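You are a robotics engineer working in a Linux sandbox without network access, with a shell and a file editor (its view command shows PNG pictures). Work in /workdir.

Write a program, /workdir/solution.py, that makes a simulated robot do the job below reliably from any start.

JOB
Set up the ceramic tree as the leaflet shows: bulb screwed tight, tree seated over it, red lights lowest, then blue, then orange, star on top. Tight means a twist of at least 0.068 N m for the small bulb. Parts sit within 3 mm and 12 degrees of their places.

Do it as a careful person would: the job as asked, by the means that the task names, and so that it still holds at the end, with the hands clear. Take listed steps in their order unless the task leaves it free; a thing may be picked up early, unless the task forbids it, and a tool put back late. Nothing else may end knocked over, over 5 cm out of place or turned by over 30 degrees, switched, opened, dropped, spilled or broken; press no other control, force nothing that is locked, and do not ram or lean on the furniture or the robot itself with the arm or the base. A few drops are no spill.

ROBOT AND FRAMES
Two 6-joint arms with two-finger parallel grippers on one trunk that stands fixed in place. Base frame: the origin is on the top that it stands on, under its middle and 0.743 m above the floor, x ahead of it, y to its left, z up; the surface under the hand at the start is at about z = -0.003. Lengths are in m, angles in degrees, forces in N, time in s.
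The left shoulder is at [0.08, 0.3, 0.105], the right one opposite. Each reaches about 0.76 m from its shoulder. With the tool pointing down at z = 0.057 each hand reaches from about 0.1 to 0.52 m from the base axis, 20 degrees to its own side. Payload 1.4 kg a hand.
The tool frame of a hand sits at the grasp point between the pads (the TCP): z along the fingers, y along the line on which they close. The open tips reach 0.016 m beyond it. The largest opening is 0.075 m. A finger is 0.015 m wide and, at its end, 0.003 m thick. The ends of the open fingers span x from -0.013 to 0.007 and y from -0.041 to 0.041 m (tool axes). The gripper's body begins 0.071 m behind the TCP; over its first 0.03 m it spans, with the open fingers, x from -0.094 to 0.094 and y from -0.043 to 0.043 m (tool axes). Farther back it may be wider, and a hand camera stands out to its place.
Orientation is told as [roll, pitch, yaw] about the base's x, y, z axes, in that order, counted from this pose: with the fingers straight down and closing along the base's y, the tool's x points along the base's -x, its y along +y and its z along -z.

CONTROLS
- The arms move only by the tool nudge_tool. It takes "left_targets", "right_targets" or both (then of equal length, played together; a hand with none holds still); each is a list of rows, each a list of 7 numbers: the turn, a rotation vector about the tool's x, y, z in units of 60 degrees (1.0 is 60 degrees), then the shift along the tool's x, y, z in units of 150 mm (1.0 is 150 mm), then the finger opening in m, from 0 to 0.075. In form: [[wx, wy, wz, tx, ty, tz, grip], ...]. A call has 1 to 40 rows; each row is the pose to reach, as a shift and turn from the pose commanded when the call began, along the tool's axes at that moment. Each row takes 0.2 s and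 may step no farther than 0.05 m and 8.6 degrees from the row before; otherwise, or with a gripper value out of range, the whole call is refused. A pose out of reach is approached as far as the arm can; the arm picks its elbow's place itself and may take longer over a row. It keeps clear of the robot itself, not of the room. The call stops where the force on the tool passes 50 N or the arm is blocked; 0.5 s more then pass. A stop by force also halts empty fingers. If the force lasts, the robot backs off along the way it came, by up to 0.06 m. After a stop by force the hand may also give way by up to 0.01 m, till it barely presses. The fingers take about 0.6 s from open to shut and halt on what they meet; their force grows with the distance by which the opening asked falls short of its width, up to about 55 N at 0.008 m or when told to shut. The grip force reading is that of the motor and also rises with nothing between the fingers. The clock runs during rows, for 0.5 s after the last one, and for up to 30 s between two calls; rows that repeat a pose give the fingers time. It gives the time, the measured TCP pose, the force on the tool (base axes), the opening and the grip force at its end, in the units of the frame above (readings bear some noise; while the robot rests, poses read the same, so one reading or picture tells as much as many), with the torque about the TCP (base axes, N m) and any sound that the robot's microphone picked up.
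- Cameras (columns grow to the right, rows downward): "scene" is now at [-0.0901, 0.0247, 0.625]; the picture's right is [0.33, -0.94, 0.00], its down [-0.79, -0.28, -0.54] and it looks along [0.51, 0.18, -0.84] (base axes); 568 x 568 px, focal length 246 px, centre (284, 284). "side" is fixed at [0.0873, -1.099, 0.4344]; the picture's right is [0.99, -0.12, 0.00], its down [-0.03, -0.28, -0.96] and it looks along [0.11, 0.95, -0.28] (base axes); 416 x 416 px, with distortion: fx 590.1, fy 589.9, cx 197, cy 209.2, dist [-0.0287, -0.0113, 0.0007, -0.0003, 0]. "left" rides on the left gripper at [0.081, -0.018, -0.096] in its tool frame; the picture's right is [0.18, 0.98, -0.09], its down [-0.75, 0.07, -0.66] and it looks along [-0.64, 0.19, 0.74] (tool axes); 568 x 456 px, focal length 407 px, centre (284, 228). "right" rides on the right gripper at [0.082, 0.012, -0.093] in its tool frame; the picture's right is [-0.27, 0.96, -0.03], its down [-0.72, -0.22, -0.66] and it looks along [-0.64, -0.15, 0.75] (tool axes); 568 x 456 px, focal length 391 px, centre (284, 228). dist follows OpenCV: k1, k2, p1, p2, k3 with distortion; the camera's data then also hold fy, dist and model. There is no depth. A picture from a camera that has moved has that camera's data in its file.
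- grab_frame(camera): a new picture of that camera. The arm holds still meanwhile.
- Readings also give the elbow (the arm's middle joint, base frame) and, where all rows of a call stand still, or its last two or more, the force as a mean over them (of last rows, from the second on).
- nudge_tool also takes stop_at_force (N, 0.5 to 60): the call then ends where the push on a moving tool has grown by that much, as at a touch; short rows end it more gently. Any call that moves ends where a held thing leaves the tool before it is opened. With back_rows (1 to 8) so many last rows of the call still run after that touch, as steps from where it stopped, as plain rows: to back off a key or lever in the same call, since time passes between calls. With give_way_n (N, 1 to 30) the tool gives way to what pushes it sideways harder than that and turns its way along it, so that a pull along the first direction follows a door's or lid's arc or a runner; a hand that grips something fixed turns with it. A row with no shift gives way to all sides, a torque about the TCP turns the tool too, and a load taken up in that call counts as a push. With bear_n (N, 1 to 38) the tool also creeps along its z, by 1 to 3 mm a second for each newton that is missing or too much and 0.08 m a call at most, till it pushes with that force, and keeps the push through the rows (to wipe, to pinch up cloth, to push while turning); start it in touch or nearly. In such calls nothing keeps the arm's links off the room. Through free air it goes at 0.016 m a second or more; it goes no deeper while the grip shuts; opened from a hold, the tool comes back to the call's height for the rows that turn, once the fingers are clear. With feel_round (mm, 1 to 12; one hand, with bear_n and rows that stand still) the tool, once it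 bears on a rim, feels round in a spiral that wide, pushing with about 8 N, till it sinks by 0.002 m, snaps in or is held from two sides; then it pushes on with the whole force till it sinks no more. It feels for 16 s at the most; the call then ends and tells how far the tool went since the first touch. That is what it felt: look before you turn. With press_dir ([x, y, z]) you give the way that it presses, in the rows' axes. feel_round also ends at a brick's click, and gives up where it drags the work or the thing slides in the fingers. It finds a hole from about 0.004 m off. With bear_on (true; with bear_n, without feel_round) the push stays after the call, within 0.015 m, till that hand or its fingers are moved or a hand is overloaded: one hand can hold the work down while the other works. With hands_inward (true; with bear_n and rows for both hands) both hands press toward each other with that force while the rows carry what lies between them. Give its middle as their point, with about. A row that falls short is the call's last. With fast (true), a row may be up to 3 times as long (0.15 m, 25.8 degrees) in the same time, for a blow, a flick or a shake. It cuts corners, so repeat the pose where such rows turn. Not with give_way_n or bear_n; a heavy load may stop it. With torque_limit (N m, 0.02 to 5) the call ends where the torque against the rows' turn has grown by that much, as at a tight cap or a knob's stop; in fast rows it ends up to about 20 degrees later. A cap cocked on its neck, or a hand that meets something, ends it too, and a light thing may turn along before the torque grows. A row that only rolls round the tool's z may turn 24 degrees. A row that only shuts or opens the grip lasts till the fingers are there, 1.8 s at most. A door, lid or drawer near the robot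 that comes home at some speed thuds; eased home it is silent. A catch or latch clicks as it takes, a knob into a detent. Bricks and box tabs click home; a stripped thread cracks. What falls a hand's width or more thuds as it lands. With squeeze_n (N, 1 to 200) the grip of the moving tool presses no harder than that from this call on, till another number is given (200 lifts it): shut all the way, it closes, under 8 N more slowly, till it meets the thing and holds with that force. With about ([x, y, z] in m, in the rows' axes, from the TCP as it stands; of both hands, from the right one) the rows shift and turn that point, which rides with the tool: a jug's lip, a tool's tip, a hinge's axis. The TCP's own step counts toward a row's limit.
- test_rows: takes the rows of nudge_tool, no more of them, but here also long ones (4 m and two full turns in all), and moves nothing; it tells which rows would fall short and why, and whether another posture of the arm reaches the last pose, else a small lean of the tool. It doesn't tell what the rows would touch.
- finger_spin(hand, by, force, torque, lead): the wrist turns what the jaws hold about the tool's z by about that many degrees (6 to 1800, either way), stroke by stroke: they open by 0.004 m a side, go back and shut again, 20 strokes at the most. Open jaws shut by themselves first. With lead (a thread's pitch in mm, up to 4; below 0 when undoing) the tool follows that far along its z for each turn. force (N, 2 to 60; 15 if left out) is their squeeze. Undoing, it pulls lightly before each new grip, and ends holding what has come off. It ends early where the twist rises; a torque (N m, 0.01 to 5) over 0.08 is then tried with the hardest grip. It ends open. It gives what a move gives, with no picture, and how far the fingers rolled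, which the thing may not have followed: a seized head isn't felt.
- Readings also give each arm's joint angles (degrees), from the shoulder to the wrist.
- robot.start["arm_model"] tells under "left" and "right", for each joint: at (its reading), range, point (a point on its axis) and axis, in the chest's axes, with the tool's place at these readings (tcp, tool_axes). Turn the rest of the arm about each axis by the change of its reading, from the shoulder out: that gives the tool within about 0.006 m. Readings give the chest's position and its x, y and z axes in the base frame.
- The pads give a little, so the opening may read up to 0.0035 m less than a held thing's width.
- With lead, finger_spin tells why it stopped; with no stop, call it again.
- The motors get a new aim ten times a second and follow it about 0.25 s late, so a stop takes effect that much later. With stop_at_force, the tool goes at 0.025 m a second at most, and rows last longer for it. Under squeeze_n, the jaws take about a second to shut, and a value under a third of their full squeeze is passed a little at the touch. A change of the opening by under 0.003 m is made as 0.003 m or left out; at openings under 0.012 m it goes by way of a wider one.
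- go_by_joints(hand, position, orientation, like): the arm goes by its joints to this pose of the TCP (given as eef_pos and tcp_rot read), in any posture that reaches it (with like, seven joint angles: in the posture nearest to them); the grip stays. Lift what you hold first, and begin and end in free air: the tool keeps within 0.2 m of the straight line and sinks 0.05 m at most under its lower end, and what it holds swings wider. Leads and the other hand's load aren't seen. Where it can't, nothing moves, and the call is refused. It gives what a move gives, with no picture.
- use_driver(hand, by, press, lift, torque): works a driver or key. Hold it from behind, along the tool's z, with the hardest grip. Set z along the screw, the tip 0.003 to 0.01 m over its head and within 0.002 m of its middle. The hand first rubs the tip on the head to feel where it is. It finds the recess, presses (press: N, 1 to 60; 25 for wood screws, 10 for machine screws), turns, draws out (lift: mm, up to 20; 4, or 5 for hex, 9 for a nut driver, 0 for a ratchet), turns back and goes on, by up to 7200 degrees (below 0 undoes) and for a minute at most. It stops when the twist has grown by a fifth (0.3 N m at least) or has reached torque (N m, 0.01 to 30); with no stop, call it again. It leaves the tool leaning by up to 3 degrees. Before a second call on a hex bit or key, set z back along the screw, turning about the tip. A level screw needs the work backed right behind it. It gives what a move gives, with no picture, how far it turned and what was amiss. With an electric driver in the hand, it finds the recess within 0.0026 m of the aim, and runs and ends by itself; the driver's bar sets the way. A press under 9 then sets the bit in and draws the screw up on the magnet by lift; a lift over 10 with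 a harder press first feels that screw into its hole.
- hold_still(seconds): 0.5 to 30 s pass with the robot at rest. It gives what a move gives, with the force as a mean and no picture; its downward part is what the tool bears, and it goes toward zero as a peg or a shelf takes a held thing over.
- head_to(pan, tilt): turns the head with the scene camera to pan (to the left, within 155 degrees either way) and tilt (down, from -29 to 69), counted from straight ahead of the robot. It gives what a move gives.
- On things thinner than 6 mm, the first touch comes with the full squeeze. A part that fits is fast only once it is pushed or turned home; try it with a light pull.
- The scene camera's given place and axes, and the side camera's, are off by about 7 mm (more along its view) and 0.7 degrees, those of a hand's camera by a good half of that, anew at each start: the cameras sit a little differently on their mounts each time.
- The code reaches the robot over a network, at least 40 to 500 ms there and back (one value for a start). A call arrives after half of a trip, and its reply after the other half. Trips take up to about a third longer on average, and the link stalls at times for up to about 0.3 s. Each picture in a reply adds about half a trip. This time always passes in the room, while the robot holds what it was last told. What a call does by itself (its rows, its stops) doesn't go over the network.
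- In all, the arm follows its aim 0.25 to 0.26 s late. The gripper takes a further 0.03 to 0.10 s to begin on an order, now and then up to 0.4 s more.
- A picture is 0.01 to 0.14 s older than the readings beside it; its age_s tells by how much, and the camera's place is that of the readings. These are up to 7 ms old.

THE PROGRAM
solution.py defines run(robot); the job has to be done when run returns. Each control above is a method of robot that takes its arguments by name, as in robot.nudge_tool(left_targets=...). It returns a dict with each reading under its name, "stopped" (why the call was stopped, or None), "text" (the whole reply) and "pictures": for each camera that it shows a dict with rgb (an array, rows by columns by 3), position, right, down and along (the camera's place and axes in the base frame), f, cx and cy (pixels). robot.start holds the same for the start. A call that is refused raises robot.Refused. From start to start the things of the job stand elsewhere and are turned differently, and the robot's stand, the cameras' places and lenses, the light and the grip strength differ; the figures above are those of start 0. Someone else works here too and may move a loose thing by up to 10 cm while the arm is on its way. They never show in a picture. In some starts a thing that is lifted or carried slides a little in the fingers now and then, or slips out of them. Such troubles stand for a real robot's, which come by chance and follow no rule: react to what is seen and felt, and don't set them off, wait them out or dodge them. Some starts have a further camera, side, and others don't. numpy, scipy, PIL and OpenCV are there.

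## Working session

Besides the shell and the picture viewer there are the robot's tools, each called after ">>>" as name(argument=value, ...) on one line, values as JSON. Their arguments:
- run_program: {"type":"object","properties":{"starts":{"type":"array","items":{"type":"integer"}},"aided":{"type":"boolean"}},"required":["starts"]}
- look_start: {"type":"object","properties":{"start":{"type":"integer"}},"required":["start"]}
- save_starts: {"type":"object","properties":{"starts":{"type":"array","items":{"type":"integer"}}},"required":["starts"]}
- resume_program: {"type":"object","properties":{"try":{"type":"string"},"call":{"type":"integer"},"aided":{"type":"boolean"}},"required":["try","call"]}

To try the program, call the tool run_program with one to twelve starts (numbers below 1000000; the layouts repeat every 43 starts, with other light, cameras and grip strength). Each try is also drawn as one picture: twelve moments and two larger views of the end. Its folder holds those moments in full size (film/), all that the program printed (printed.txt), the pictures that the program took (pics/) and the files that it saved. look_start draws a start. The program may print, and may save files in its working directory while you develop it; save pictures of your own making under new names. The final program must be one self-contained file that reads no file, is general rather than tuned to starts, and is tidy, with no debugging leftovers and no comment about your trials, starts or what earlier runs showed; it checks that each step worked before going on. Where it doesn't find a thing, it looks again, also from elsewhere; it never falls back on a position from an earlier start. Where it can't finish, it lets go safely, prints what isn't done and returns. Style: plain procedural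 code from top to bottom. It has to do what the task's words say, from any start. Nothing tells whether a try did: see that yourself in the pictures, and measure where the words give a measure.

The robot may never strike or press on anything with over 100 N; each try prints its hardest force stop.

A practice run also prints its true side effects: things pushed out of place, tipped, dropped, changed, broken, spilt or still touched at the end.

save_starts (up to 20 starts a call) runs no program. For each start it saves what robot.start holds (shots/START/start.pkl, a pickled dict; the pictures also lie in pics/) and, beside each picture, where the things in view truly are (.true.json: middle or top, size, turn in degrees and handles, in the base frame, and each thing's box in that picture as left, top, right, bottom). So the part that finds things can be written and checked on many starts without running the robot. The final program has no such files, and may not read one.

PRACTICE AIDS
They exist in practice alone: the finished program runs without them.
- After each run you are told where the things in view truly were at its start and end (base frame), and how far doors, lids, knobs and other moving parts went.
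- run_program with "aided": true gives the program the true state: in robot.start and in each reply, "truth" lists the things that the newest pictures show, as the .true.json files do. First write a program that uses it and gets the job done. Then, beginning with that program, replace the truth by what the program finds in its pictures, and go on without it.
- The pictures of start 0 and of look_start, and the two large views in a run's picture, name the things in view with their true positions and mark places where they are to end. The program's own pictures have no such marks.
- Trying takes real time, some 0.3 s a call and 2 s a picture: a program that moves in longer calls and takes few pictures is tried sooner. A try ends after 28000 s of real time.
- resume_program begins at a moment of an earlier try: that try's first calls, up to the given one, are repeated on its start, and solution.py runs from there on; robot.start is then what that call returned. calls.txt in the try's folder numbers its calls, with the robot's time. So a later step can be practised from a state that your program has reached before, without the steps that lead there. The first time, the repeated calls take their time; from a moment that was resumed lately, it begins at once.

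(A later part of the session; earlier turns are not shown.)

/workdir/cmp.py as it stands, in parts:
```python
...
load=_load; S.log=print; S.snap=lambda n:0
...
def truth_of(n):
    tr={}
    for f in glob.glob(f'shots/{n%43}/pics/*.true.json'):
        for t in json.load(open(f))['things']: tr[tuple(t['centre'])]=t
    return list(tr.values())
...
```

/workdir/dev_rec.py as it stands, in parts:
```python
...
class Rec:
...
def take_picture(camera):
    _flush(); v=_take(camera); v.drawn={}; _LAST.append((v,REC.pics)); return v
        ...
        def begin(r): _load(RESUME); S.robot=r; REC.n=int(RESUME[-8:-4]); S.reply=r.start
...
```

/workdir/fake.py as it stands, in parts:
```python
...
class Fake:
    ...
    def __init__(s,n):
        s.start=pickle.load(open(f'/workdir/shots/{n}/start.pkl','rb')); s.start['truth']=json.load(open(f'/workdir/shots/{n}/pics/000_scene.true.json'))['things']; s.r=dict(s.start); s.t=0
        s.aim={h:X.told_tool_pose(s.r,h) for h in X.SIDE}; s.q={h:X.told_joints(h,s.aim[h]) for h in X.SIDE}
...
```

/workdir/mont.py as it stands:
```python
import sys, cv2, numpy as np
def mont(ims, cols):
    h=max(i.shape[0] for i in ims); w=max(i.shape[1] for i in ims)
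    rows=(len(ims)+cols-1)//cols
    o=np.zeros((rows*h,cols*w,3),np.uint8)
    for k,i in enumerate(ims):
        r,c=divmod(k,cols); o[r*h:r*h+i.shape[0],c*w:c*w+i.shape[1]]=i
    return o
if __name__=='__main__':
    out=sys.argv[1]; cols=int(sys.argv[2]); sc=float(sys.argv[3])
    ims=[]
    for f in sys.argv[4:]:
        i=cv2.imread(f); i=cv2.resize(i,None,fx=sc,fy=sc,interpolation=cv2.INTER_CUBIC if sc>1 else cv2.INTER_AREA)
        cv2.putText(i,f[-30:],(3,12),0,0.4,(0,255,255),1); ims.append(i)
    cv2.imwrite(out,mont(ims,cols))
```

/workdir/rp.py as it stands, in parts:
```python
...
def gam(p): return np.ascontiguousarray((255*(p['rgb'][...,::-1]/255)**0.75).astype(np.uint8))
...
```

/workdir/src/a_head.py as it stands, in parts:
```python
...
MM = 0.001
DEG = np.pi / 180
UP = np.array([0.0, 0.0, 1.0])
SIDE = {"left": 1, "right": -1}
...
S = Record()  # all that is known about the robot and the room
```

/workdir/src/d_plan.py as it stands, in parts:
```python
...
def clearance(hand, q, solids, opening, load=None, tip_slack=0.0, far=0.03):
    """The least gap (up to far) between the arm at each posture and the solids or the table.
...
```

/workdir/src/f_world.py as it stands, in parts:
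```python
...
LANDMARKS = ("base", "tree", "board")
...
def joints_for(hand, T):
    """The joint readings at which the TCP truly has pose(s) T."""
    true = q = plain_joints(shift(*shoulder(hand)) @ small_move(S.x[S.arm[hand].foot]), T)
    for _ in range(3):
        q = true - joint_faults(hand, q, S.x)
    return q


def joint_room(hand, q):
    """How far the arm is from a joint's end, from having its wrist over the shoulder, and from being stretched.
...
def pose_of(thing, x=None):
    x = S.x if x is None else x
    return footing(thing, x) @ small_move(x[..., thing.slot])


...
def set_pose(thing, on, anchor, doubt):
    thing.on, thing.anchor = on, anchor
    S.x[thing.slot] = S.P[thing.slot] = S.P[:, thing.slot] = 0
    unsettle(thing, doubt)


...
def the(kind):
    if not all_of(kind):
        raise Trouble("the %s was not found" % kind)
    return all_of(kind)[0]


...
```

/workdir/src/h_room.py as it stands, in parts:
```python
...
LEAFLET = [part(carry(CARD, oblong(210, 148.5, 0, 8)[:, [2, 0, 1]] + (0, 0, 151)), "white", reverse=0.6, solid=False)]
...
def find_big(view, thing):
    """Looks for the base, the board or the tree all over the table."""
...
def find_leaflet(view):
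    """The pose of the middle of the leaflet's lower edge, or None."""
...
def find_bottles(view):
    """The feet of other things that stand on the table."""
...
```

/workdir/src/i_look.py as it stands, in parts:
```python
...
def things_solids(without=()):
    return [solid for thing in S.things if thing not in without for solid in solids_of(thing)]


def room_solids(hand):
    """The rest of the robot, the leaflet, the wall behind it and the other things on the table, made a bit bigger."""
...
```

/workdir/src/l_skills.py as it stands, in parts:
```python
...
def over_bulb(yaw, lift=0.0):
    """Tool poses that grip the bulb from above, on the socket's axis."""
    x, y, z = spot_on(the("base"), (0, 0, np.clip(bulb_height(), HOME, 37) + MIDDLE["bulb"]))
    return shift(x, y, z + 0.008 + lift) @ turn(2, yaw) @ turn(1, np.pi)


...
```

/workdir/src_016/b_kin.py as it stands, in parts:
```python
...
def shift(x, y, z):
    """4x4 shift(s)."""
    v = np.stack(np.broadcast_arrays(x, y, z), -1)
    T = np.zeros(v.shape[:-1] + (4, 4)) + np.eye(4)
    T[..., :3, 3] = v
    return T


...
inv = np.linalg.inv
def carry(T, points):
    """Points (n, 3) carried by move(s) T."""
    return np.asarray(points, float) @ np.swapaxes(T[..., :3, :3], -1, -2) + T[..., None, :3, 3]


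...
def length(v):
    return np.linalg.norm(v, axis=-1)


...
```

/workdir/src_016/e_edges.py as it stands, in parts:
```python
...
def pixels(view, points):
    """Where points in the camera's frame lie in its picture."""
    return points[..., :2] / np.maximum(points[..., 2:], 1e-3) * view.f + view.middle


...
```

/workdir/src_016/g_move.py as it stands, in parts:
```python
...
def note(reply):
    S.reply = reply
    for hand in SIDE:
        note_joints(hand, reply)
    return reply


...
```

```bash
cd /workdir && cat src/z_run.py; cat mk.sh tr.sh lg.sh ed.py; cat dev_rec.py; cat cmp.py lib.py
```

```text
# ---------------------------------------------------------------- the job

def get_ready():
    """Lifts both hands straight out of the work, and measures how their cameras sit."""
    for hand in SIDE:
        reset_aim(hand)
        raised = S.arm[hand].joints + np.array([0, -25, -3, 0, 0, 0]) * DEG
        raised[3] = 86 * DEG
        follow(hand, [raised, parked(hand)], pace=0.7)
        for opening in (0.04, 0.075):
            set_grip(hand, opening)
            find_fingers(hand)


def learn_arm(hand):
    """Looks at the big things from a few postures, so that the filter knows the arm's faults before it works."""
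    for kinds in (LANDMARKS, ["base"], ["board"]):
        points = np.concatenate([marks_of(the(kind)) for kind in kinds])
        with contextlib.suppress(Trouble):
            go_and_look(points, (0.19, 0.28), [], hands=[hand], gap=0.04)


def sits_in(thing, seat):
    """Whether a thing is within 3 mm and 12 degrees of a seat."""
    T = inv(seat_pose(seat)) @ pose_of(thing)
    if thing.kind == "bulb":  # anywhere along its thread
        T[2, 3] -= np.clip(T[2, 3], -0.009, 0.002)
    turned = abs(wrap(heading(T[:, 0]), np.pi / 2)) if thing.kind in ("star", "tree") else 0
    return thing.on not in SIDE and length(T[:3, 3]) < 0.003 and np.hypot(angle_between(T[:3, 2], UP), turned) < 12 * DEG


def still_to_do(kind):
    """The things of a kind that are in no seat, and the seats that are empty."""
    things, seats = all_of(kind), seats_for(kind)
    return ([thing for thing in things if not any(sits_in(thing, seat) for seat in seats)],
            [seat for seat in seats if not any(sits_in(thing, seat) for thing in things)])


def lose(thing):
    """Gives up a thing's place, so that it is searched for anew."""
    S.log("lost", thing.kind, thing.number)  # DEV
    if thing.kind in LANDMARKS:
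        for hand in SIDE:
            park(hand)
    else:
        S.lost_at.append(pose_of(thing)[:3, 3])
    forget(thing)


def check_on(thing):
    """Looks at a thing from other sides; it counts as lost unless two views show it."""
    tree, earlier, shown = the("tree"), [], 0
    thing.checked, thing.misses = True, 0
    if thing.kind in LANDMARKS and not (tree.on and thing in (tree, tree.on)):
        return lose(thing)
    unsettle(thing, 400 * wobble(thing) + doubt_of(2, 2, middle_of(thing)) * (thing is tree))
    while len(earlier) < 3 + shown and shown < 2:
        shown += bool(go_and_look(marks_of(thing), (0.16, 0.24), earlier, thing, steep=(25, 75)).shown[thing])
    S.log("check_on", thing.kind, thing.number, shown, len(earlier))  # DEV
    if shown < 2 and not riders(thing) and not (thing.kind == "bulb" and S.tight):
        lose(thing)
    thing.misses = 0


def search():
    """Looks for missing things: where one was lost, round the board, then all over the table."""
    for place in S.lost_at[::-1]:
        survey(place, 0.14, 7)
    survey(pose_of(the("board"))[:3, 3], 0.17, 3 if S.lost_at else 10)
    S.lost_at = []
    survey(np.array([0.3, 0, 0]), 0.5, 30)


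def inspect():
    """Looks round the tree till each light and the star has been seen once more."""
    unseen, earlier = all_of("star", *LIGHTS), []
    points = np.array([spot_on(thing, (0, 0, 1.8 * MIDDLE[thing.kind])) for thing in unseen])
    while unseen and len(earlier) < 5:
        shown = go_and_look(points, (0.17, 0.26), earlier, steep=(25, 80)).shown
        unseen = [thing for thing in unseen if not shown[thing]]
    S.log("inspect", len(earlier), [thing.number for thing in unseen])  # DEV
    for thing in unseen:
        check_on(thing)
    S.inspected = True


def recover():
    """After a mishap: gets the hand clear, and finds out what has become of the thing that it worked on."""
    hand, thing = S.at_work
    arm, S.at_work = S.arm[hand], None
    thing.tries += 1
    if thing.on == hand and not is_holding(hand, thing):
        ride_on(thing, None)
        arm.weight = 0.0
    if thing.on == hand:
        unsettle(thing, 200 * wobble(thing))
    else:
        thing.misses = MISSES
        if arm.grip == 0:
            set_grip(hand, max(arm.width + TO_TAKE, 0.022))
    try:
        lift_off(hand, LIFT[thing.kind] if thing.on == hand else 0.022)
    finally:
        S.arm[OTHER[hand]].busy = []


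MISSES = 3  # so many pictures in a row against a thing's place call for a closer look


def take_stock():
    """Finds all things at first, and later those that aren't where they were."""
    for thing in all_of(*LANDMARKS):
        if thing.misses >= MISSES:
            check_on(thing)
    find_landmarks()
    for thing in list(S.things):
        if thing.misses >= MISSES and thing.kind not in LANDMARKS:
            check_on(thing)
    if not S.surveyed:
        for hand in SIDE:
            learn_arm(hand)
    if S.lost_at or not S.surveyed:
        S.surveyed = True
        search()


def go_on_with(thing):
    """After a mishap with a thing that is still held: tries once more to seat it, or sets it down to begin anew."""
    seats = still_to_do(thing.kind)[1]
    due = next(kind for kind in ORDER if still_to_do(kind)[1])
    if thing.kind == due != "tree" and thing.tries % 3 and thing.misses < MISSES and seats[0].on.misses < 2:
        move = next_move([thing], seats)
        if move.cost < AWKWARD:
            return carry_out(move)
    put_aside(thing.on, thing)
    thing.misses = MISSES
    the("base").sure &= thing.kind != "tree"


def do_next():
    """Does the next piece of the job; False if there is none that can be done."""
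    for thing in riders("left") + riders("right"):
        go_on_with(thing)
        return True
    take_stock()
    for kind in ORDER:
        loose, seats = still_to_do(kind)
        doubtful = [thing for thing in loose if not thing.checked]
        if doubtful:
            check_on(doubtful[0])
        elif seats and loose:
            move = move_for_tree() if kind == "tree" else next_move(loose, seats)
            if not np.isfinite(move.cost):
                lose(move.thing)
                raise Trouble("no way was found to take the %s to its place" % kind)
            carry_out(move)
        elif seats:
            search()
            return kind not in missing()
        elif kind == "bulb" and not S.tight:
            screw_in()
        else:
            continue
        return True
    if S.inspected:
        return False
    inspect()
    return True


def finish():
    """Sets down what is held, takes the hands away, and tells what isn't done."""
    for hand in SIDE:
        with contextlib.suppress(Trouble):
            for thing in riders(hand):
                put_aside(hand, thing)
    for hand in SIDE:
        with contextlib.suppress(Trouble):
            park(hand)
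    undone = ["%d x %s not in place" % (len(still_to_do(kind)[1]), kind) for kind in ORDER if still_to_do(kind)[1]]
    undone += ["bulb not tight"] * (not S.tight)
    print("Not done: " + ", ".join(undone) if undone else "The tree is set up.")


def run(robot):
    begin(robot)
    get_ready()
    mishaps = 0
    for _ in range(70):
        S.snap("next")  # DEV
        try:
            if S.at_work:
                recover()
            if mishaps == 7 or not do_next():
                break
            mishaps = 0
        except (Trouble, robot.Refused) as trouble:
            S.log("TROUBLE", trouble)  # DEV
            print("Mishap:", trouble)
            mishaps = min(mishaps + 1, 7)
    finish()
#!/bin/bash
# mk.sh [snapshot path] : dev build
cd /workdir; cat src/*.py dev_rec.py > solution.py
[ -n "$1" ] && echo "RESUME='/workdir/$1'" >> solution.py
[ -f dev_extra.py ] && cat dev_extra.py >> solution.py
python -c "import solution"
#!/bin/bash
# tr.sh RUN [context] : troubles of a run
for d in /workdir/runs/$1*; do echo "== $(basename $d) $(tail -n1 $d/log.txt)"; grep -v SNAP $d/log.txt | grep -B${2:-0} -E 'TROUBLE|!!|Error|lost|no watch|File' | grep -v '^--' | cut -c1-200; done
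#!/bin/bash
for d in "$@"; do grep -v '^[0-9]* [0-9]*s p[0-9]*   [0-9]' /workdir/runs/$d/log.txt; done
def sub(f,a,b,n=1):
    s=open('/workdir/src/'+f).read(); assert s.count(a)>=1,(f,a); assert n==0 or s.count(a)==n,(f,a,s.count(a)); open('/workdir/src/'+f,'w').write(s.replace(a,b))
def fn(f,name,new):
    """replace a top-level function"""
    import re
    s=open('/workdir/src/'+f).read(); m=re.search(r'^def %s\(.*?(?=\n\n\n|\n*\Z)'%name,s,re.S|re.M); assert m,(f,name)
    e=m.end()+(3 if not new.strip() else 0)
    open('/workdir/src/'+f,'w').write(s[:m.start()]+new.strip('\n')+s[e:])


import pickle,time,traceback,os
class Rec:
    def __init__(s,r): s.r=r; s.log=[]; s.start=r.start; s.Refused=r.Refused; s.n=0; s.t=0; s.truth=r.start.get('truth'); s.pics=0
    def put(s,x):
        with open('rec.bin','ab') as f: pickle.dump(x,f)
    def __getattr__(s,n):
        def f(**k):
            s.n+=1
            try: o=getattr(s.r,n)(**k)
            except s.r.Refused as e: s.put((n,k,str(e))); raise
            c=dict(o)
            if c.get('pictures'): c['pictures']={a:{x:(cv2.imencode('.png',np.asarray(y))[1] if x=='rgb' else y) for x,y in p.items()} for a,p in o['pictures'].items()}; s.pics+=1
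            s.put((n,k,c)); s.t=o.get('time',s.t) or s.t
            if o.get('truth') and n=='grab_frame': s.truth=o['truth']
            if o.get('stopped') or n=='finger_spin' or 'out of reach' in o['text'] or 'sound' in o['text'].lower() or 'heard' in o['text'].lower(): _log('!!',n,o.get('stopped'),'|'.join(l for l in o['text'].split('\n') if not l.startswith(('left_','right_','chest','head ','time')))[:400])
            return o
        return f
def _fmt(a):
    if isinstance(a,np.ndarray): return str(np.round(a,1).tolist()).replace(' ','')
    if isinstance(a,float): return '%.3g'%a
    return str(a)
def _log(*a):
    with open('log.txt','a') as f: f.write('%d %.0fs p%d '%(REC.n,REC.t,REC.pics)+' '.join(_fmt(x) for x in a)+'\n')
def _plain(o,seen):
    if isinstance(o,Record):
        if id(o) not in seen: seen[id(o)]=d={'__rec':1}; d.update({k:_plain(v,seen) for k,v in vars(o).items() if k not in ('robot','log','snap','fits','fit','dbg','numbers','reply','shown','drawn','spots') or (k=='log' and o is not S)})
        return seen[id(o)]
    if isinstance(o,dict): return {k:_plain(v,seen) for k,v in o.items()}
    if isinstance(o,(list,tuple)): return type(o)(_plain(v,seen) for v in o)
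    return o
def _back(o,seen):
    if isinstance(o,dict) and '__rec' in o:
        if id(o) not in seen: seen[id(o)]=r=Record(); vars(r).update({k:_back(v,seen) for k,v in o.items() if k!='__rec'})
        return seen[id(o)]
    if isinstance(o,dict): return {k:_back(v,seen) for k,v in o.items()}
    if isinstance(o,(list,tuple)): return type(o)(_back(v,seen) for v in o)
    return o
def _snap(name):
    _log('SNAP',name); d=_plain(S,{})
    for a in d['arm'].values(): a['view']={**a['view'],'rgb':np.zeros(a['view']['rgb'].shape[:2]+(0,)),'log':None}
    pickle.dump(d,open('snap_%04d.pkl'%REC.n,'wb'))
def _load(path):
    vars(S).update(vars(_back(pickle.load(open(path,'rb')),{}))); S.numbers=itertools.count(1000); S.fits=[]
_take=take_picture; _LAST=[]
def _flush():
    if _LAST:
        v,n=_LAST.pop(); k=1.5; im=np.ascontiguousarray((255*(v.rgb[...,::-1]/255)**0.75).astype(np.uint8)); o=cv2.resize(im,None,fx=k,fy=k,interpolation=cv2.INTER_CUBIC)
        for f in getattr(v,'drawn',{}).values():
            if f is not None:
                for u,h in zip((pixels(v,carry(f.pose,f.edges.points))+.5)*k-.5,f.hit): cv2.circle(o,tuple((np.clip(u,-99,2000)*16).astype(int).tolist()),12,(0,255,0) if h else (255,0,255),-1,cv2.LINE_AA,4)
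        if v.camera=='scene':
            for b in S.bottles: cv2.line(o,*[tuple(u) for u in (pixels(v,carry(inv(v.pose),[b,b+UP*.2]))*k).astype(int).tolist()],(0,0,255),2)
            if S.leaflet is not None: cv2.polylines(o,[(pixels(v,carry(inv(v.pose)@S.leaflet,LEAFLET[0].corners))*k).astype(np.int32)],True,(255,255,0))
        cv2.putText(o,'%d %s'%(n,v.camera),(3,18),0,0.7,(0,255,255),2); cv2.imwrite('v%03d.jpg'%n,o,[1,88])
    S.fits=[]
def take_picture(camera):
    _flush(); v=_take(camera); v.drawn={}; _LAST.append((v,REC.pics)); return v
_track=track
def track(view,thing,*a,**k):
    r=_track(view,thing,*a,**k); d=getattr(view,'drawn',{}); old=d.get(thing.number)
    if thing.fit is not None and (old is None or thing.fit.share>old.share): d[thing.number]=thing.fit
    return r
def _report():
    for t in S.things:
        T=pose_of(t); _log(' ',t.number,t.kind,spot_on(t,(0,0,{'star':30.8,'bulb':26.6,'tree':93.5,'base':21.5,'board':7.6}.get(t.kind,19.4)))/MM,'tilt %.0f yaw %.0f'%(angle_between(T[:3,2],UP)/DEG,heading(T[:,0] if T[2,2]>.7 else T[:,2])/DEG))
_run=run; _begin=begin; RESUME=None
def run(robot):
    global REC,begin,get_ready
    REC=Rec(robot); S.fits=[]; S.log=_log; S.snap=_snap; t0=time.time(); open('log.txt','w').close(); REC.put(robot.start)
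    if RESUME:
        def begin(r): _load(RESUME); S.robot=r; REC.n=int(RESUME[-8:-4]); S.reply=r.start
        def get_ready(): pass
    try: _run(REC)
    except Exception: _log(traceback.format_exc()); print(traceback.format_exc()[-300:])
    _flush(); _report(); _log('size %.3f table %.1f real %.0f cpu %.0f'%(size(),table_height()/MM,time.time()-t0,time.process_time()))
U6=np.array([MM]*3+[DEG]*3)
# compare the last snapshot of each run with the true start places (rigid alignment)
from lib import *
exec(open('dev_rec.py').read().split('_take=take_picture')[0])
load=_load; S.log=print; S.snap=lambda n:0
CZ={'star':30.8,'bulb':26.6,'tree':93.5,'base':21.5,'board':7.6}
def truth_of(n):
    tr={}
    for f in glob.glob(f'shots/{n%43}/pics/*.true.json'):
        for t in json.load(open(f))['things']: tr[tuple(t['centre'])]=t
    return list(tr.values())
if __name__=='__main__':
  for d in sorted(glob.glob(f'runs/{sys.argv[1]}*')):
    sn=sorted(glob.glob(d+'/snap*'))
    if not sn: print(d,'no snap'); continue
    _load(sn[0]); tr=truth_of(int(d.split('start')[1])); C=np.array([t['centre'] for t in tr])
    P=np.array([spot_on(t,(0,0,CZ.get(t.kind,19.4))) for t in S.things]); j=length(P[None]-C[:,None]).argmin(1); ok=length(P[j]-C)<0.025
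    r=least_squares(lambda v:(carry(small_move(v),P[j[ok]])-C[ok]).ravel()/MM,np.zeros(6),loss='soft_l1'); e=length(carry(small_move(r.x),P[j])-C)/MM
    s=[t['size'][2]/.187 for t in tr if t['name']=='ceramic tree']
    print(d[5:],'missing',missing(),'tilt',r.x[3:5]/DEG,'s',(size()/np.array(s)).round(3),'err',e.round().astype(int).tolist(),'bottles',len(S.bottles))
import pickle,json,os,sys,glob,time
from scipy.optimize import least_squares
for _f in sorted(glob.glob('/workdir/src/*.py')): exec(compile(open(_f).read(),_f,'exec'))
from crop import crop,mont
np.set_printoptions(precision=2,suppress=True,linewidth=220)
U6=np.array([MM]*3+[DEG]*3)
def draw(view,fits,k=2,centre=None,r=None,size=450):
    im=np.ascontiguousarray((255*(view.rgb[...,::-1]/255)**0.75).astype(np.uint8))
    if centre is None: o=cv2.resize(im,None,fx=k,fy=k,interpolation=cv2.INTER_CUBIC); m=lambda u:(u+0.5)*k-0.5
    else: o=crop(im,*centre,r,size); k=size/2/r; m=lambda u:(u-centre)*k+size/2
    for f in fits:
        if f is None: continue
        for u,h in zip(m(pixels(view,carry(f.pose,f.edges.points))),f.hit): cv2.circle(o,tuple((u*16).astype(int)),14,(0,255,0) if h else (255,0,255),-1,cv2.LINE_AA,4)
    return o
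def zoom(view,f,size=450,txt=''):
    u=pixels(view,carry(f.pose,f.edges.points)); o=draw(view,[f],centre=(u.min(0)+u.max(0))/2,r=np.ptp(u,axis=0).max()/2+12,size=size)
    cv2.putText(o,f'{txt} {f.share:.2f} n{f.count:.0f} s{f.surprise:.0f}',(3,14),0,0.45,(0,255,255)); return o
```

```bash
cd /workdir && ./lg.sh 018_start28 | cut -c1-220 | head -150; ls runs/018_start28 | grep snap; cat rp.py | head -60
```

```text
12 15s p4 SNAP next
13 15s p5 find_big base 0.561 [255.5,220.6]
13 15s p5 find_big tree 0.649 [320.0,400.2]
13 15s p5 find_big board 0.88 [293.1,7.7]
15 26s p6 settle base left -17
18 36s p7 settle base left -18
22 48s p8 settle tree left 86
25 57s p9 settle tree left 86
28 66s p10 settle board right -87
31 73s p11 settle board right -87
53 125s p19 found star 4 [True, True] [366.6,-11.5,0.7] tilt 1
53 125s p19 found red 5 [True, True] [216.1,72.4,0.7] tilt 0
53 125s p19 found red 6 [True, True] [262.4,75.9,0.7] tilt 1
53 125s p19 found red 9 [True, True] [415.5,-3.5,3.6] tilt 91
53 125s p19 found blue 10 [True, True] [269.5,-61.5,0.7] tilt 1
53 125s p19 found blue 11 [True, True] [312.6,-13.6,0.7] tilt 1
53 125s p19 found blue 12 [True, True] [266.9,-119.9,3.5] tilt 91
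53 125s p19 found orange 14 [True, True] [221.9,-19.1,0.7] tilt 1
55 136s p20 found red 22 [True, True] [322.3,132.9,3.7] tilt 91
55 136s p20 found blue 23 [True, True] [153.2,78.3,3.1] tilt 90
55 136s p20 found orange 25 [True, True, None] [281.6,107.3,3.4] tilt 90
58 148s p21 found orange 37 [True, True, None] [294.7,-207.8,2.6] tilt 90
58 148s p21 found orange 38 [True, True, None, None] [365.0,141.5,3.1] tilt 91
109 349s p40 found bulb 249 [True, None, True, True] [199.0,-390.8,2.5] tilt 81
109 349s p40 move bulb 249 right None cost 7.56 lean 50
119 364s p44 take bulb 249 miss [-0.2,0.4,0.3,-0.2,0.1,0.3]
120 366s p44   width 22.7 24.2 force 9.2
129 378s p48 TROUBLE the bulb is not seen where it was
129 378s p48 SNAP next
131 382s p48 move bulb 249 right None cost 7.54 lean 49
138 394s p51   bring bulb 8 [2.9,0.2,0.1] slip [-2.4,-1.7,0.4,-2.9,-0.1,0.1] [0.1,-0.5,1.2] 
140 395s p52   bring bulb 1.5 [-0.8,-1.3,0.5] slip [-2.4,-1.6,0.6,-2.7,-0.1,0.3] [0.2,0.3,0.9] 
145 401s p54 put bulb [-1.0,-6.1,-3.0,-8.3,-2.0,-0.6]
145 401s p54 SNAP next
145 401s p54 move bulb 249 right None cost 7.03 lean -70
158 421s p58 take bulb 249 miss [0.1,-0.4,-0.5,-0.3,-0.6,-0.0]
159 423s p58   width 22.4 24.2 force 13.8
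167 434s p61 !! nudge_tool None right hand out of reach, approached as far as the arm can: row 2 (row 2: the arm would meet the robot's body; short by 0.005 m and 0.0 degrees)|right joints allow a turn about the tool's z
169 435s p62   bring bulb 8 [0.8,1.7,-4.8] slip [0.5,-0.1,0.1,-0.4,0.3,1.0] [0.9,-1.1,0.3] 
170 437s p62 !! nudge_tool None right hand out of reach, approached as far as the arm can: row 2 (row 2: the arm would meet the robot's body; short by 0.005 m and 1.0 degrees)|right joints allow a turn about the tool's z
172 438s p63   bring bulb 8 [0.6,1.6,-4.7] slip [0.5,-0.0,0.1,-0.4,0.3,1.2] [-0.5,0.0,0.4] 
172 438s p63 TROUBLE the bulb does not go into its place
172 438s p63 SNAP next
174 442s p63 move bulb 249 right None cost 4.82 lean -69
179 450s p65 !! nudge_tool None right hand out of reach, approached as far as the arm can: row 2 (row 2: the arm would meet the robot's body; short by 0.01 m and 0.0 degrees)|right joints allow a turn about the tool's z 
181 450s p66   bring bulb 8 [1.0,1.6,-9.7] slip [0.5,-0.0,0.1,-0.4,0.3,1.2] [-0.6,0.4,0.1] 
182 452s p66 !! nudge_tool None right hand out of reach, approached as far as the arm can: row 2 (row 2: the arm would meet the robot's body; short by 0.007 m and 0.0 degrees)|right joints allow a turn about the tool's z
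184 453s p67   bring bulb 8 [0.6,1.0,-7.4] slip [0.5,-0.0,0.1,-0.4,0.3,1.2] [0.7,-0.7,0.3] 
184 453s p67 TROUBLE the bulb does not go into its place
184 453s p67 SNAP next
186 457s p67 put aside bulb [344.0,-358.0,19.9] 0.212
193 476s p67 SNAP next
197 483s p69 check_on bulb 249 2 2
197 483s p69 move bulb 249 right None cost 7.22 lean 90
208 496s p73 take bulb 249 miss [-0.6,-0.5,-0.5,0.5,-0.5,0.2]
209 498s p73   width 22.4 24.2 force 11.2
221 514s p77   bring bulb 8 [-0.3,0.1,0.9] slip [0.1,0.1,-0.0,0.3,0.4,-0.1] [-1.4,-0.8,-1.3] 
223 516s p78   bring bulb 1.5 [0.3,0.4,-0.5] slip [0.1,0.1,-0.0,0.4,0.4,0.1] [0.2,0.5,0.7] 
228 521s p80 put bulb [-0.1,-6.6,-4.2,-10.7,0.3,-1.1]
228 521s p80 SNAP next
228 521s p80 move bulb 249 left ('bulb', 0) cost 2.43 lean 50
242 543s p84 take bulb 249 miss [-0.8,-0.1,-0.2,0.8,0.9,-0.1]
243 545s p84   width 22.4 24.2 force 12.4
246 549s p85 no watch no place to look from
246 549s p85 TROUBLE no free way for the left arm
246 549s p85 SNAP next
248 554s p85 move bulb 249 left ('bulb', 0) cost 0.000288 lean 49
248 554s p85 no watch no place to look from
248 554s p85 TROUBLE no free way for the left arm
248 554s p85 SNAP next
250 559s p85 move bulb 249 left ('bulb', 0) cost 0.00028 lean 49
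250 559s p85 no watch no place to look from
250 559s p85 TROUBLE no free way for the left arm
250 559s p85 SNAP next
252 563s p85 put aside bulb [200.0,-142.0,28.6] 1.63
258 578s p85 SNAP next
265 590s p88 check_on bulb 249 2 3
265 590s p88 move bulb 249 left ('bulb', 0) cost 3.86 lean -60
276 602s p92 take bulb 249 miss [0.4,-0.9,0.8,0.9,0.5,0.0]
277 604s p92   width 22.7 24.2 force 13.2
280 608s p93 no watch no place to look from
287 622s p96   bring bulb 10 [1.2,-0.6,0.8] slip [0.7,1.7,0.1,3.2,0.7,0.2] [1.1,1.7,0.2] 
291 626s p97   bring bulb 10 [0.2,-0.1,1.4] slip [0.7,1.8,0.1,3.3,0.7,0.2] [0.2,0.1,-0.4] 
293 628s p98   bring bulb 4 [-1.0,-0.8,-0.3] slip [0.6,1.8,0.1,3.3,0.7,0.1] [0.2,-0.1,0.2] 
297 633s p99   bring bulb 0 [-0.8,1.3,-1.1] slip [0.8,0.9,-1.2,3.9,0.5,0.3] [-4.0,3.6,6.9] 
303 642s p101 put bulb [0.1,-0.1,1.2,0.8,0.1,0.3]
303 642s p101 SNAP next
303 642s p101 TROUBLE no hand has room to turn the bulb
303 642s p101 SNAP next
303 642s p101 TROUBLE no hand has room to turn the bulb
303 642s p101 SNAP next
303 642s p101 TROUBLE no hand has room to turn the bulb
303 642s p101 SNAP next
303 642s p101 TROUBLE no hand has room to turn the bulb
303 642s p101 SNAP next
303 642s p101 TROUBLE no hand has room to turn the bulb
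303 642s p101 SNAP next
303 642s p101 TROUBLE no hand has room to turn the bulb
303 642s p101 SNAP next
303 642s p101 TROUBLE no hand has room to turn the bulb
303 642s p101 SNAP next
304 647s p101 size 1.090 table -3.8 real 718 cpu 150
snap_0012.pkl
snap_0129.pkl
snap_0145.pkl
snap_0172.pkl
snap_0184.pkl
snap_0193.pkl
snap_0228.pkl
snap_0246.pkl
snap_0248.pkl
snap_0250.pkl
snap_0258.pkl
snap_0303.pkl
# replay a recorded try through the current code (replies in order, whatever was asked)
from cmp import *
def raw(d):
    if os.path.exists(f'runs/{d}/rec.pkl'): return pickle.load(open(f'runs/{d}/rec.pkl','rb'))
    f=open(f'runs/{d}/rec.bin','rb'); L=[]
    try:
        while 1: L.append(pickle.load(f))
    except (EOFError,pickle.UnpicklingError): return L[0],L[1:]
def records(d):
    st,L=raw(d)
    for n,k,o in L:
        if isinstance(o,dict):
            for p in (o.get('pictures') or {}).values(): p['rgb']=cv2.imdecode(p['rgb'],1)
    return st,L
def pics(d): return [next(iter(o['pictures'].values())) for n,k,o in records(d)[1] if isinstance(o,dict) and o.get('pictures')]
def gam(p): return np.ascontiguousarray((255*(p['rgb'][...,::-1]/255)**0.75).astype(np.uint8))
class Done(Exception): pass
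class Replay:
    class Refused(Exception): pass
    def __init__(s,d,skip=0): s.start,s.L=records(d); s.i=skip
    def __getattr__(s,n):
        def f(**k):
            if s.i>=len(s.L): raise Done()
            if n!='grab_frame' and s.L[s.i][0]=='grab_frame': return s.last
            while n=='grab_frame' and s.L[s.i][0]!=n:
                s.last=note(s.L[s.i][2]); s.i+=1
                if s.i>=len(s.L): raise Done()
            o=s.L[s.i][2]; s.i+=1
            if isinstance(o,str): raise s.Refused(o)
            if n!='grab_frame': s.last=o
            return o
        return f
def walk(d,skip=0):
    """yields the hand before each picture, with the joints noted"""
    R=Replay(d,skip); S.robot=R; k=0
    while R.i<len(R.L):
        n,a,o=R.L[R.i]
        if n=='grab_frame':
            k+=1; i=R.i; yield k,a['camera']; R.i=i+1
        else:
            R.i+=1
            if isinstance(o,dict) and 'left_eef_pos' in o: note(o)
```

```bash
cd /workdir && cat > t2.py <<'E'
from rp import *
load('runs/018_start28/snap_0303.pkl')
for k in LANDMARKS: print(k,pose_of(the(k))[:3,3])
print('bottles',S.bottles, 'leaflet',S.leaflet[:3,3])
yaws=np.arange(360,0,-15)*DEG
for hand in SIDE:
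    T=over_bulb(yaws); q=joints_for(hand,T); q2=joints_for(hand,shift(0,0,.025)@T)
    print(hand); print('room',joint_room(hand,q)/DEG); print('room up',joint_room(hand,q2)/DEG); print(q[0]/DEG,q2[0]/DEG)
    print('things',clearance(hand,np.nan_to_num(q),things_solids([the('bulb')]),.038)/MM)
    print('room',clearance(hand,np.nan_to_num(q),room_solids(hand),.038)/MM)
    print('self',clearance(hand,np.nan_to_num(q),[],.038)/MM)
E
python t2.py; python mont.py view/a.png 2 0.8 runs/018_start28/v005.jpg runs/018_start28/film/*11*.* 2>&1 | tail -1; ls runs/018_start28/film
```

```text
base [ 0.25  0.22 -0.  ]
tree [ 0.32  0.4  -0.  ]
board [ 0.29  0.01 -0.  ]
bottles [array([ 0.7 ,  0.13, -0.  ]), array([ 0.07, -0.54, -0.  ]), array([ 0.15, -0.54, -0.  ]), array([ 0.28,  0.13, -0.  ])] leaflet [ 0.46  0.33 -0.01]
left
room [ 23.34  23.4   23.41  23.37  23.27  23.08  22.78  22.34  21.73  20.96   5.4  -11.54 -29.48 -48.19 -56.51 -37.62 -19.37  -2.07  14.21  21.45  22.13  22.64  22.99  23.22]
room up [ 17.53  17.6   17.61  17.56  17.45  17.25  16.93  16.47  15.85  15.08   5.3  -11.64 -29.58 -48.28 -56.42 -37.54 -19.31  -2.01  14.26  15.57  16.26  16.78  17.15  17.39]
[-20.32  -5.43 120.19  64.66   0.52 -21.56] [-20.27  -6.21 115.18  70.47   0.52 -21.51]
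things [21.68 21.68 14.81 20.61 21.69 21.69 21.69 21.68 21.68 21.68 21.68 21.68 21.68 21.68 21.68 21.69 21.69 21.69 21.69 21.69 21.68 21.68 21.68 21.68]
room [-22.66 -33.22 -46.95 -69.09 -63.92 -68.8  -75.37 -69.39 -70.33 -66.5  -59.34 -50.1  -39.33 -27.42 -14.99 -36.63 -59.98 -81.44 -61.8  -38.42 -15.74 -10.06 -15.05 -17.46]
self [30.   21.86 14.81 20.61 30.   30.   30.   30.   30.   30.   30.   30.   28.32 30.   30.   27.84 30.   30.   30.   30.   30.   30.   30.   30.  ]
right
room [-57.3 -57.3 -57.3 -57.3 -57.3 -57.3 -57.3 -57.3 -57.3 -57.3 -57.3 -57.3 -57.3 -57.3 -57.3 -57.3 -57.3 -57.3 -57.3 -57.3 -57.3 -57.3 -57.3 -57.3]
room up [-57.3 -57.3 -57.3 -57.3 -57.3 -57.3 -57.3 -57.3 -57.3 -57.3 -57.3 -57.3 -57.3 -57.3 -57.3 -57.3 -57.3 -57.3 -57.3 -57.3 -57.3 -57.3 -57.3 -57.3]
[nan nan nan nan nan nan] [nan nan nan nan nan nan]
things [30. 30. 30. 30. 30. 30. 30. 30. 30. 30. 30. 30. 30. 30. 30. 30. 30. 30. 30. 30. 30. 30. 30. 30.]
room [30. 30. 30. 30. 30. 30. 30. 30. 30. 30. 30. 30. 30. 30. 30. 30. 30. 30. 30. 30. 30. 30. 30. 30.]
self [30. 30. 30. 30. 30. 30. 30. 30. 30. 30. 30. 30. 30. 30. 30. 30. 30. 30. 30. 30. 30. 30. 30. 30.]
00_0s.png
01_26s.png
02_53s.png
03_84s.png
04_113s.png
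05_156s.png
06_221s.png
07_281s.png
08_354s.png
09_441s.png
10_548s.png
11_647s.png
```

View /workdir/view/a.png

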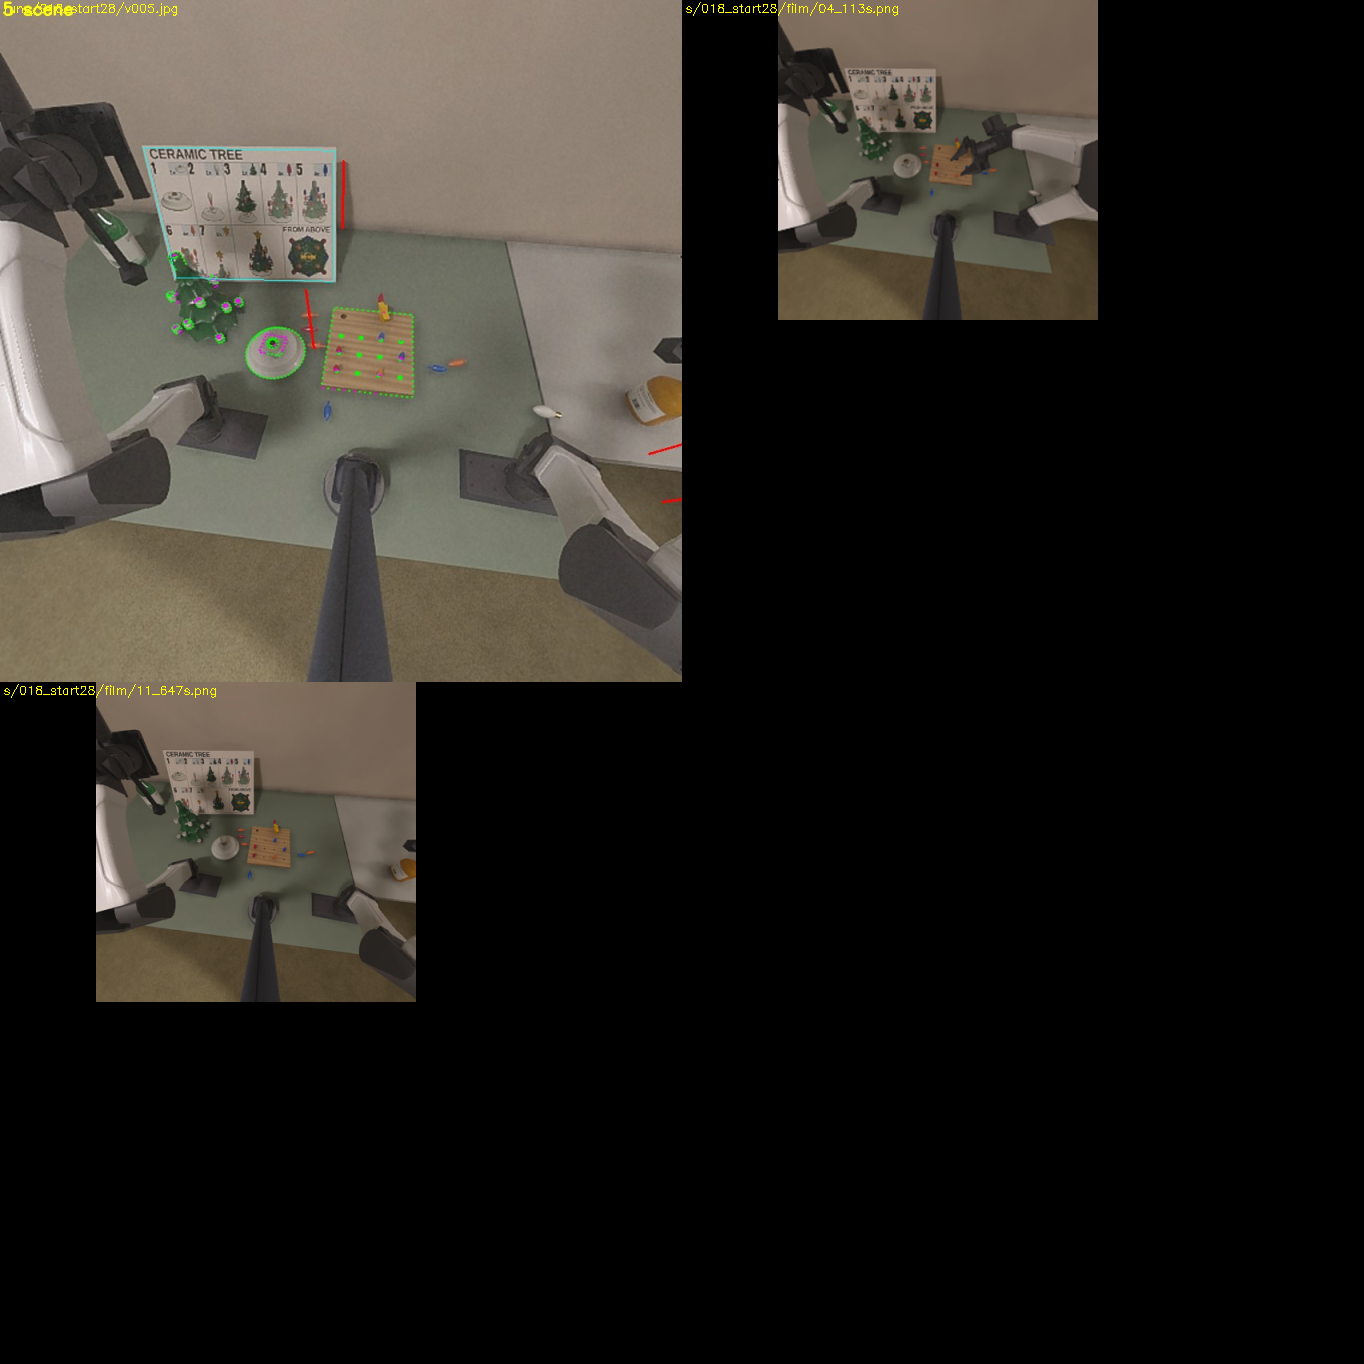

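```bash
cd /workdir && cat > t2.py <<'E'
from rp import *
import collections
names=collections.Counter()
for n in range(30):
    tr=truth_of(n)
    if not tr: continue
    for t in tr: names[t['name']]+=1
print(names)
JOB=('tree','base','board','bulb','star','light','peg','tray')
for n in range(30):
    tr=truth_of(n)
    if not tr: continue
    job=[t for t in tr if any(k in t['name'] for k in JOB)]
    C=np.array([t['centre'][:2] for t in job])
    out=[]
    for t in tr:
        if t in job or 'leaflet' in t['name']: continue
        d=length(C-t['centre'][:2]); out.append('%s(%.2f,%.2f) %dx%d d%.2f %s'%(t['name'][:12],*t['centre'][:2],t['size'][0]*1000,t['size'][2]*1000,d.min(),job[d.argmin()]['name'][-5:]))
    print(n,' | '.join(out))
E
python t2.py | cut -c1-260
```

```text
Counter({'peg light': 341, 'tree base': 29, 'ceramic tree': 29, 'star': 29, 'small bulb': 29, 'tree leaflet': 3, 'peg board': 3, 'air freshener can': 1})
0 
1 
2 
3 
4 
5 
6 
7 air freshene(0.50,-0.09) 57x216 d0.12 light
8 
9 
10 
11 
12 
13 
14 
15 
16 
17 
18 
19 
20 
21 
23 
24 
25 
26 
27 
28 
29 
```

```bash
cd /workdir && cat > t2.py <<'E'
from rp import *
ims=[]
for n in range(30):
    if n==22: continue
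    st=pickle.load(open(f'shots/{n}/start.pkl','rb')); im=gam(st['pictures']['scene'])[60:440].copy()
    cv2.putText(im,str(n),(5,25),0,0.9,(0,255,255),2); ims.append(cv2.resize(im,None,fx=.68,fy=.68,interpolation=cv2.INTER_AREA))
ims.append(ims[0]*0)
cv2.imwrite('view/a.png',np.vstack([np.hstack(ims[i:i+5]) for i in range(0,30,5)]))
E
python t2.py
```

```text
(no output)
```

View /workdir/view/a.png

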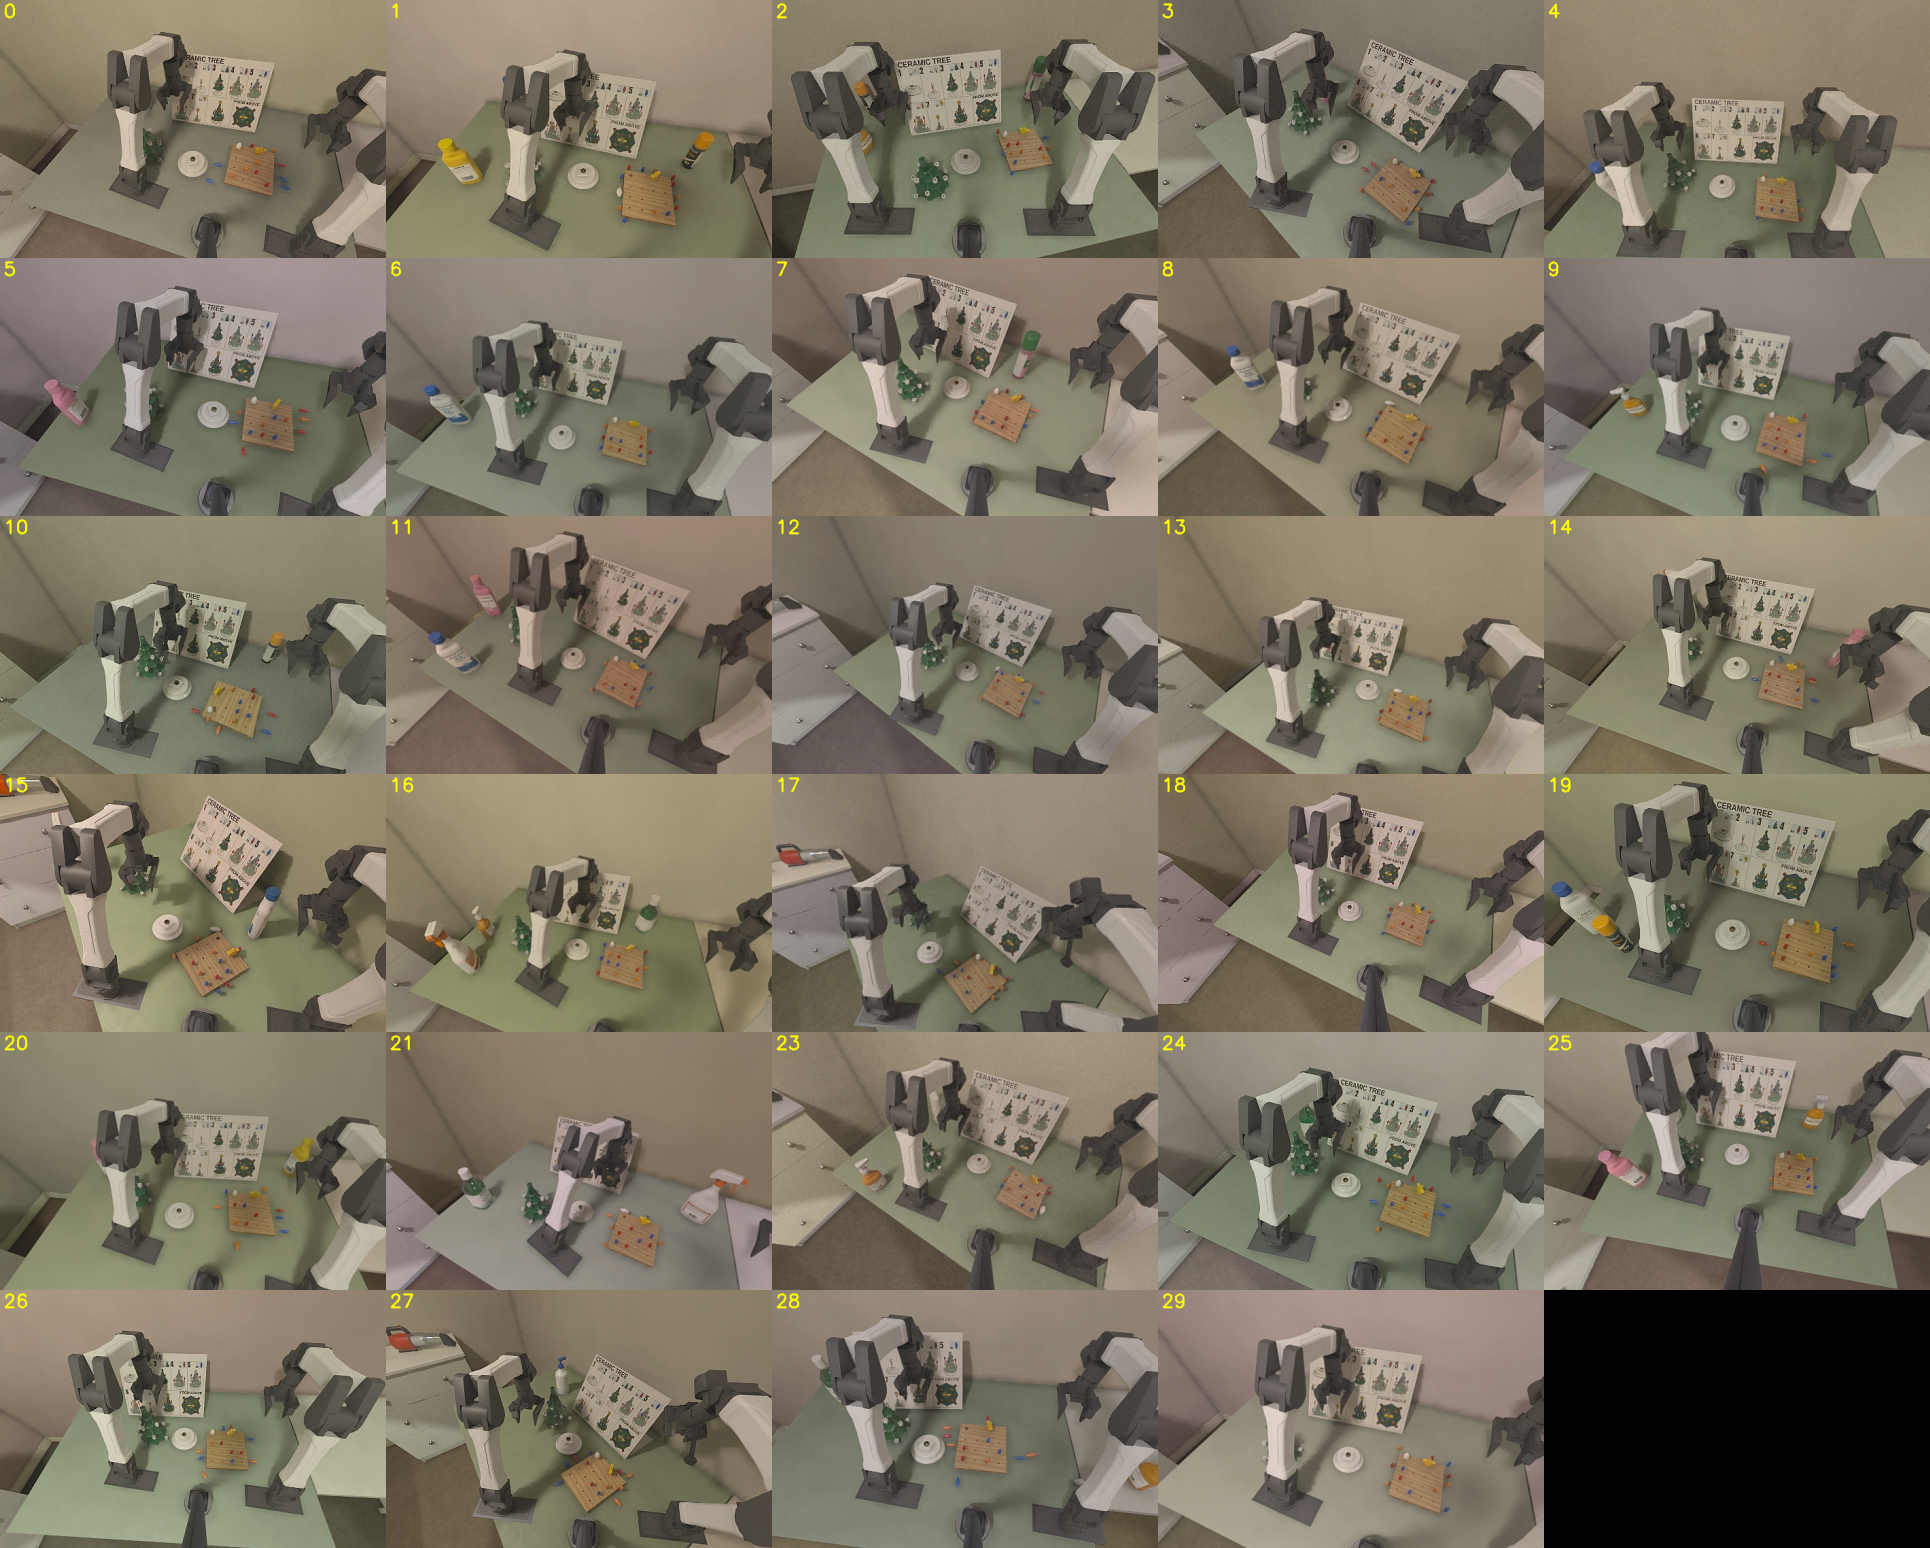

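```bash
cd /workdir && cat > t3.py <<'E'
from rp import *
import types
def setup(n):
    st=pickle.load(open(f'shots/{n}/start.pkl','rb'))
    R=types.SimpleNamespace(start=st,grab_frame=lambda camera:st,Refused=KeyError); S.fits=[]; S.log=lambda *a:0
    begin(R); note(st); v=take_picture('scene')
    cache=f'/tmp/lm{n}.pkl'
    if os.path.exists(cache):
        S.leaflet,A,S.x=pickle.load(open(cache,'rb'))
        for t,a in zip(S.things,A): t.anchor=a
    else:
        S.leaflet=find_leaflet(v)
        for t in S.things: find_big(v,t)
        for t in truth_of(n):
            if t['name']=='ceramic tree': set_pose(the('tree'),None,shift(*t['centre'][:2],0),0.0)
        pickle.dump((S.leaflet,[t.anchor for t in S.things],S.x),open(cache,'wb'))
    return st,v
if __name__=='__main__':
  ims=[]
  for n in range(30):
    if n==22: continue
    st,v=setup(n); B=find_bottles(v); im=gam(st['pictures']['scene'])
    for b in B: cv2.line(im,*[tuple(u) for u in (pixels(v,carry(inv(v.pose),[b,b+UP*.2]))).astype(int).tolist()],(0,0,255),3)
    if S.leaflet is not None: cv2.polylines(im,[(pixels(v,carry(inv(v.pose)@S.leaflet,LEAFLET[0].corners))).astype(np.int32)],True,(255,255,0))
    im=im[100:460].copy(); cv2.putText(im,str(n),(5,25),0,0.9,(0,255,255),2); ims.append(cv2.resize(im,None,fx=.62,fy=.62,interpolation=cv2.INTER_AREA))
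  ims.append(ims[0]*0)
  cv2.imwrite('view/a.png',np.vstack([np.hstack(ims[i:i+5]) for i in range(0,30,5)]))
E
time python t3.py
```

```text
real	2m8.997s
user	2m19.471s
sys	0m3.782s
```

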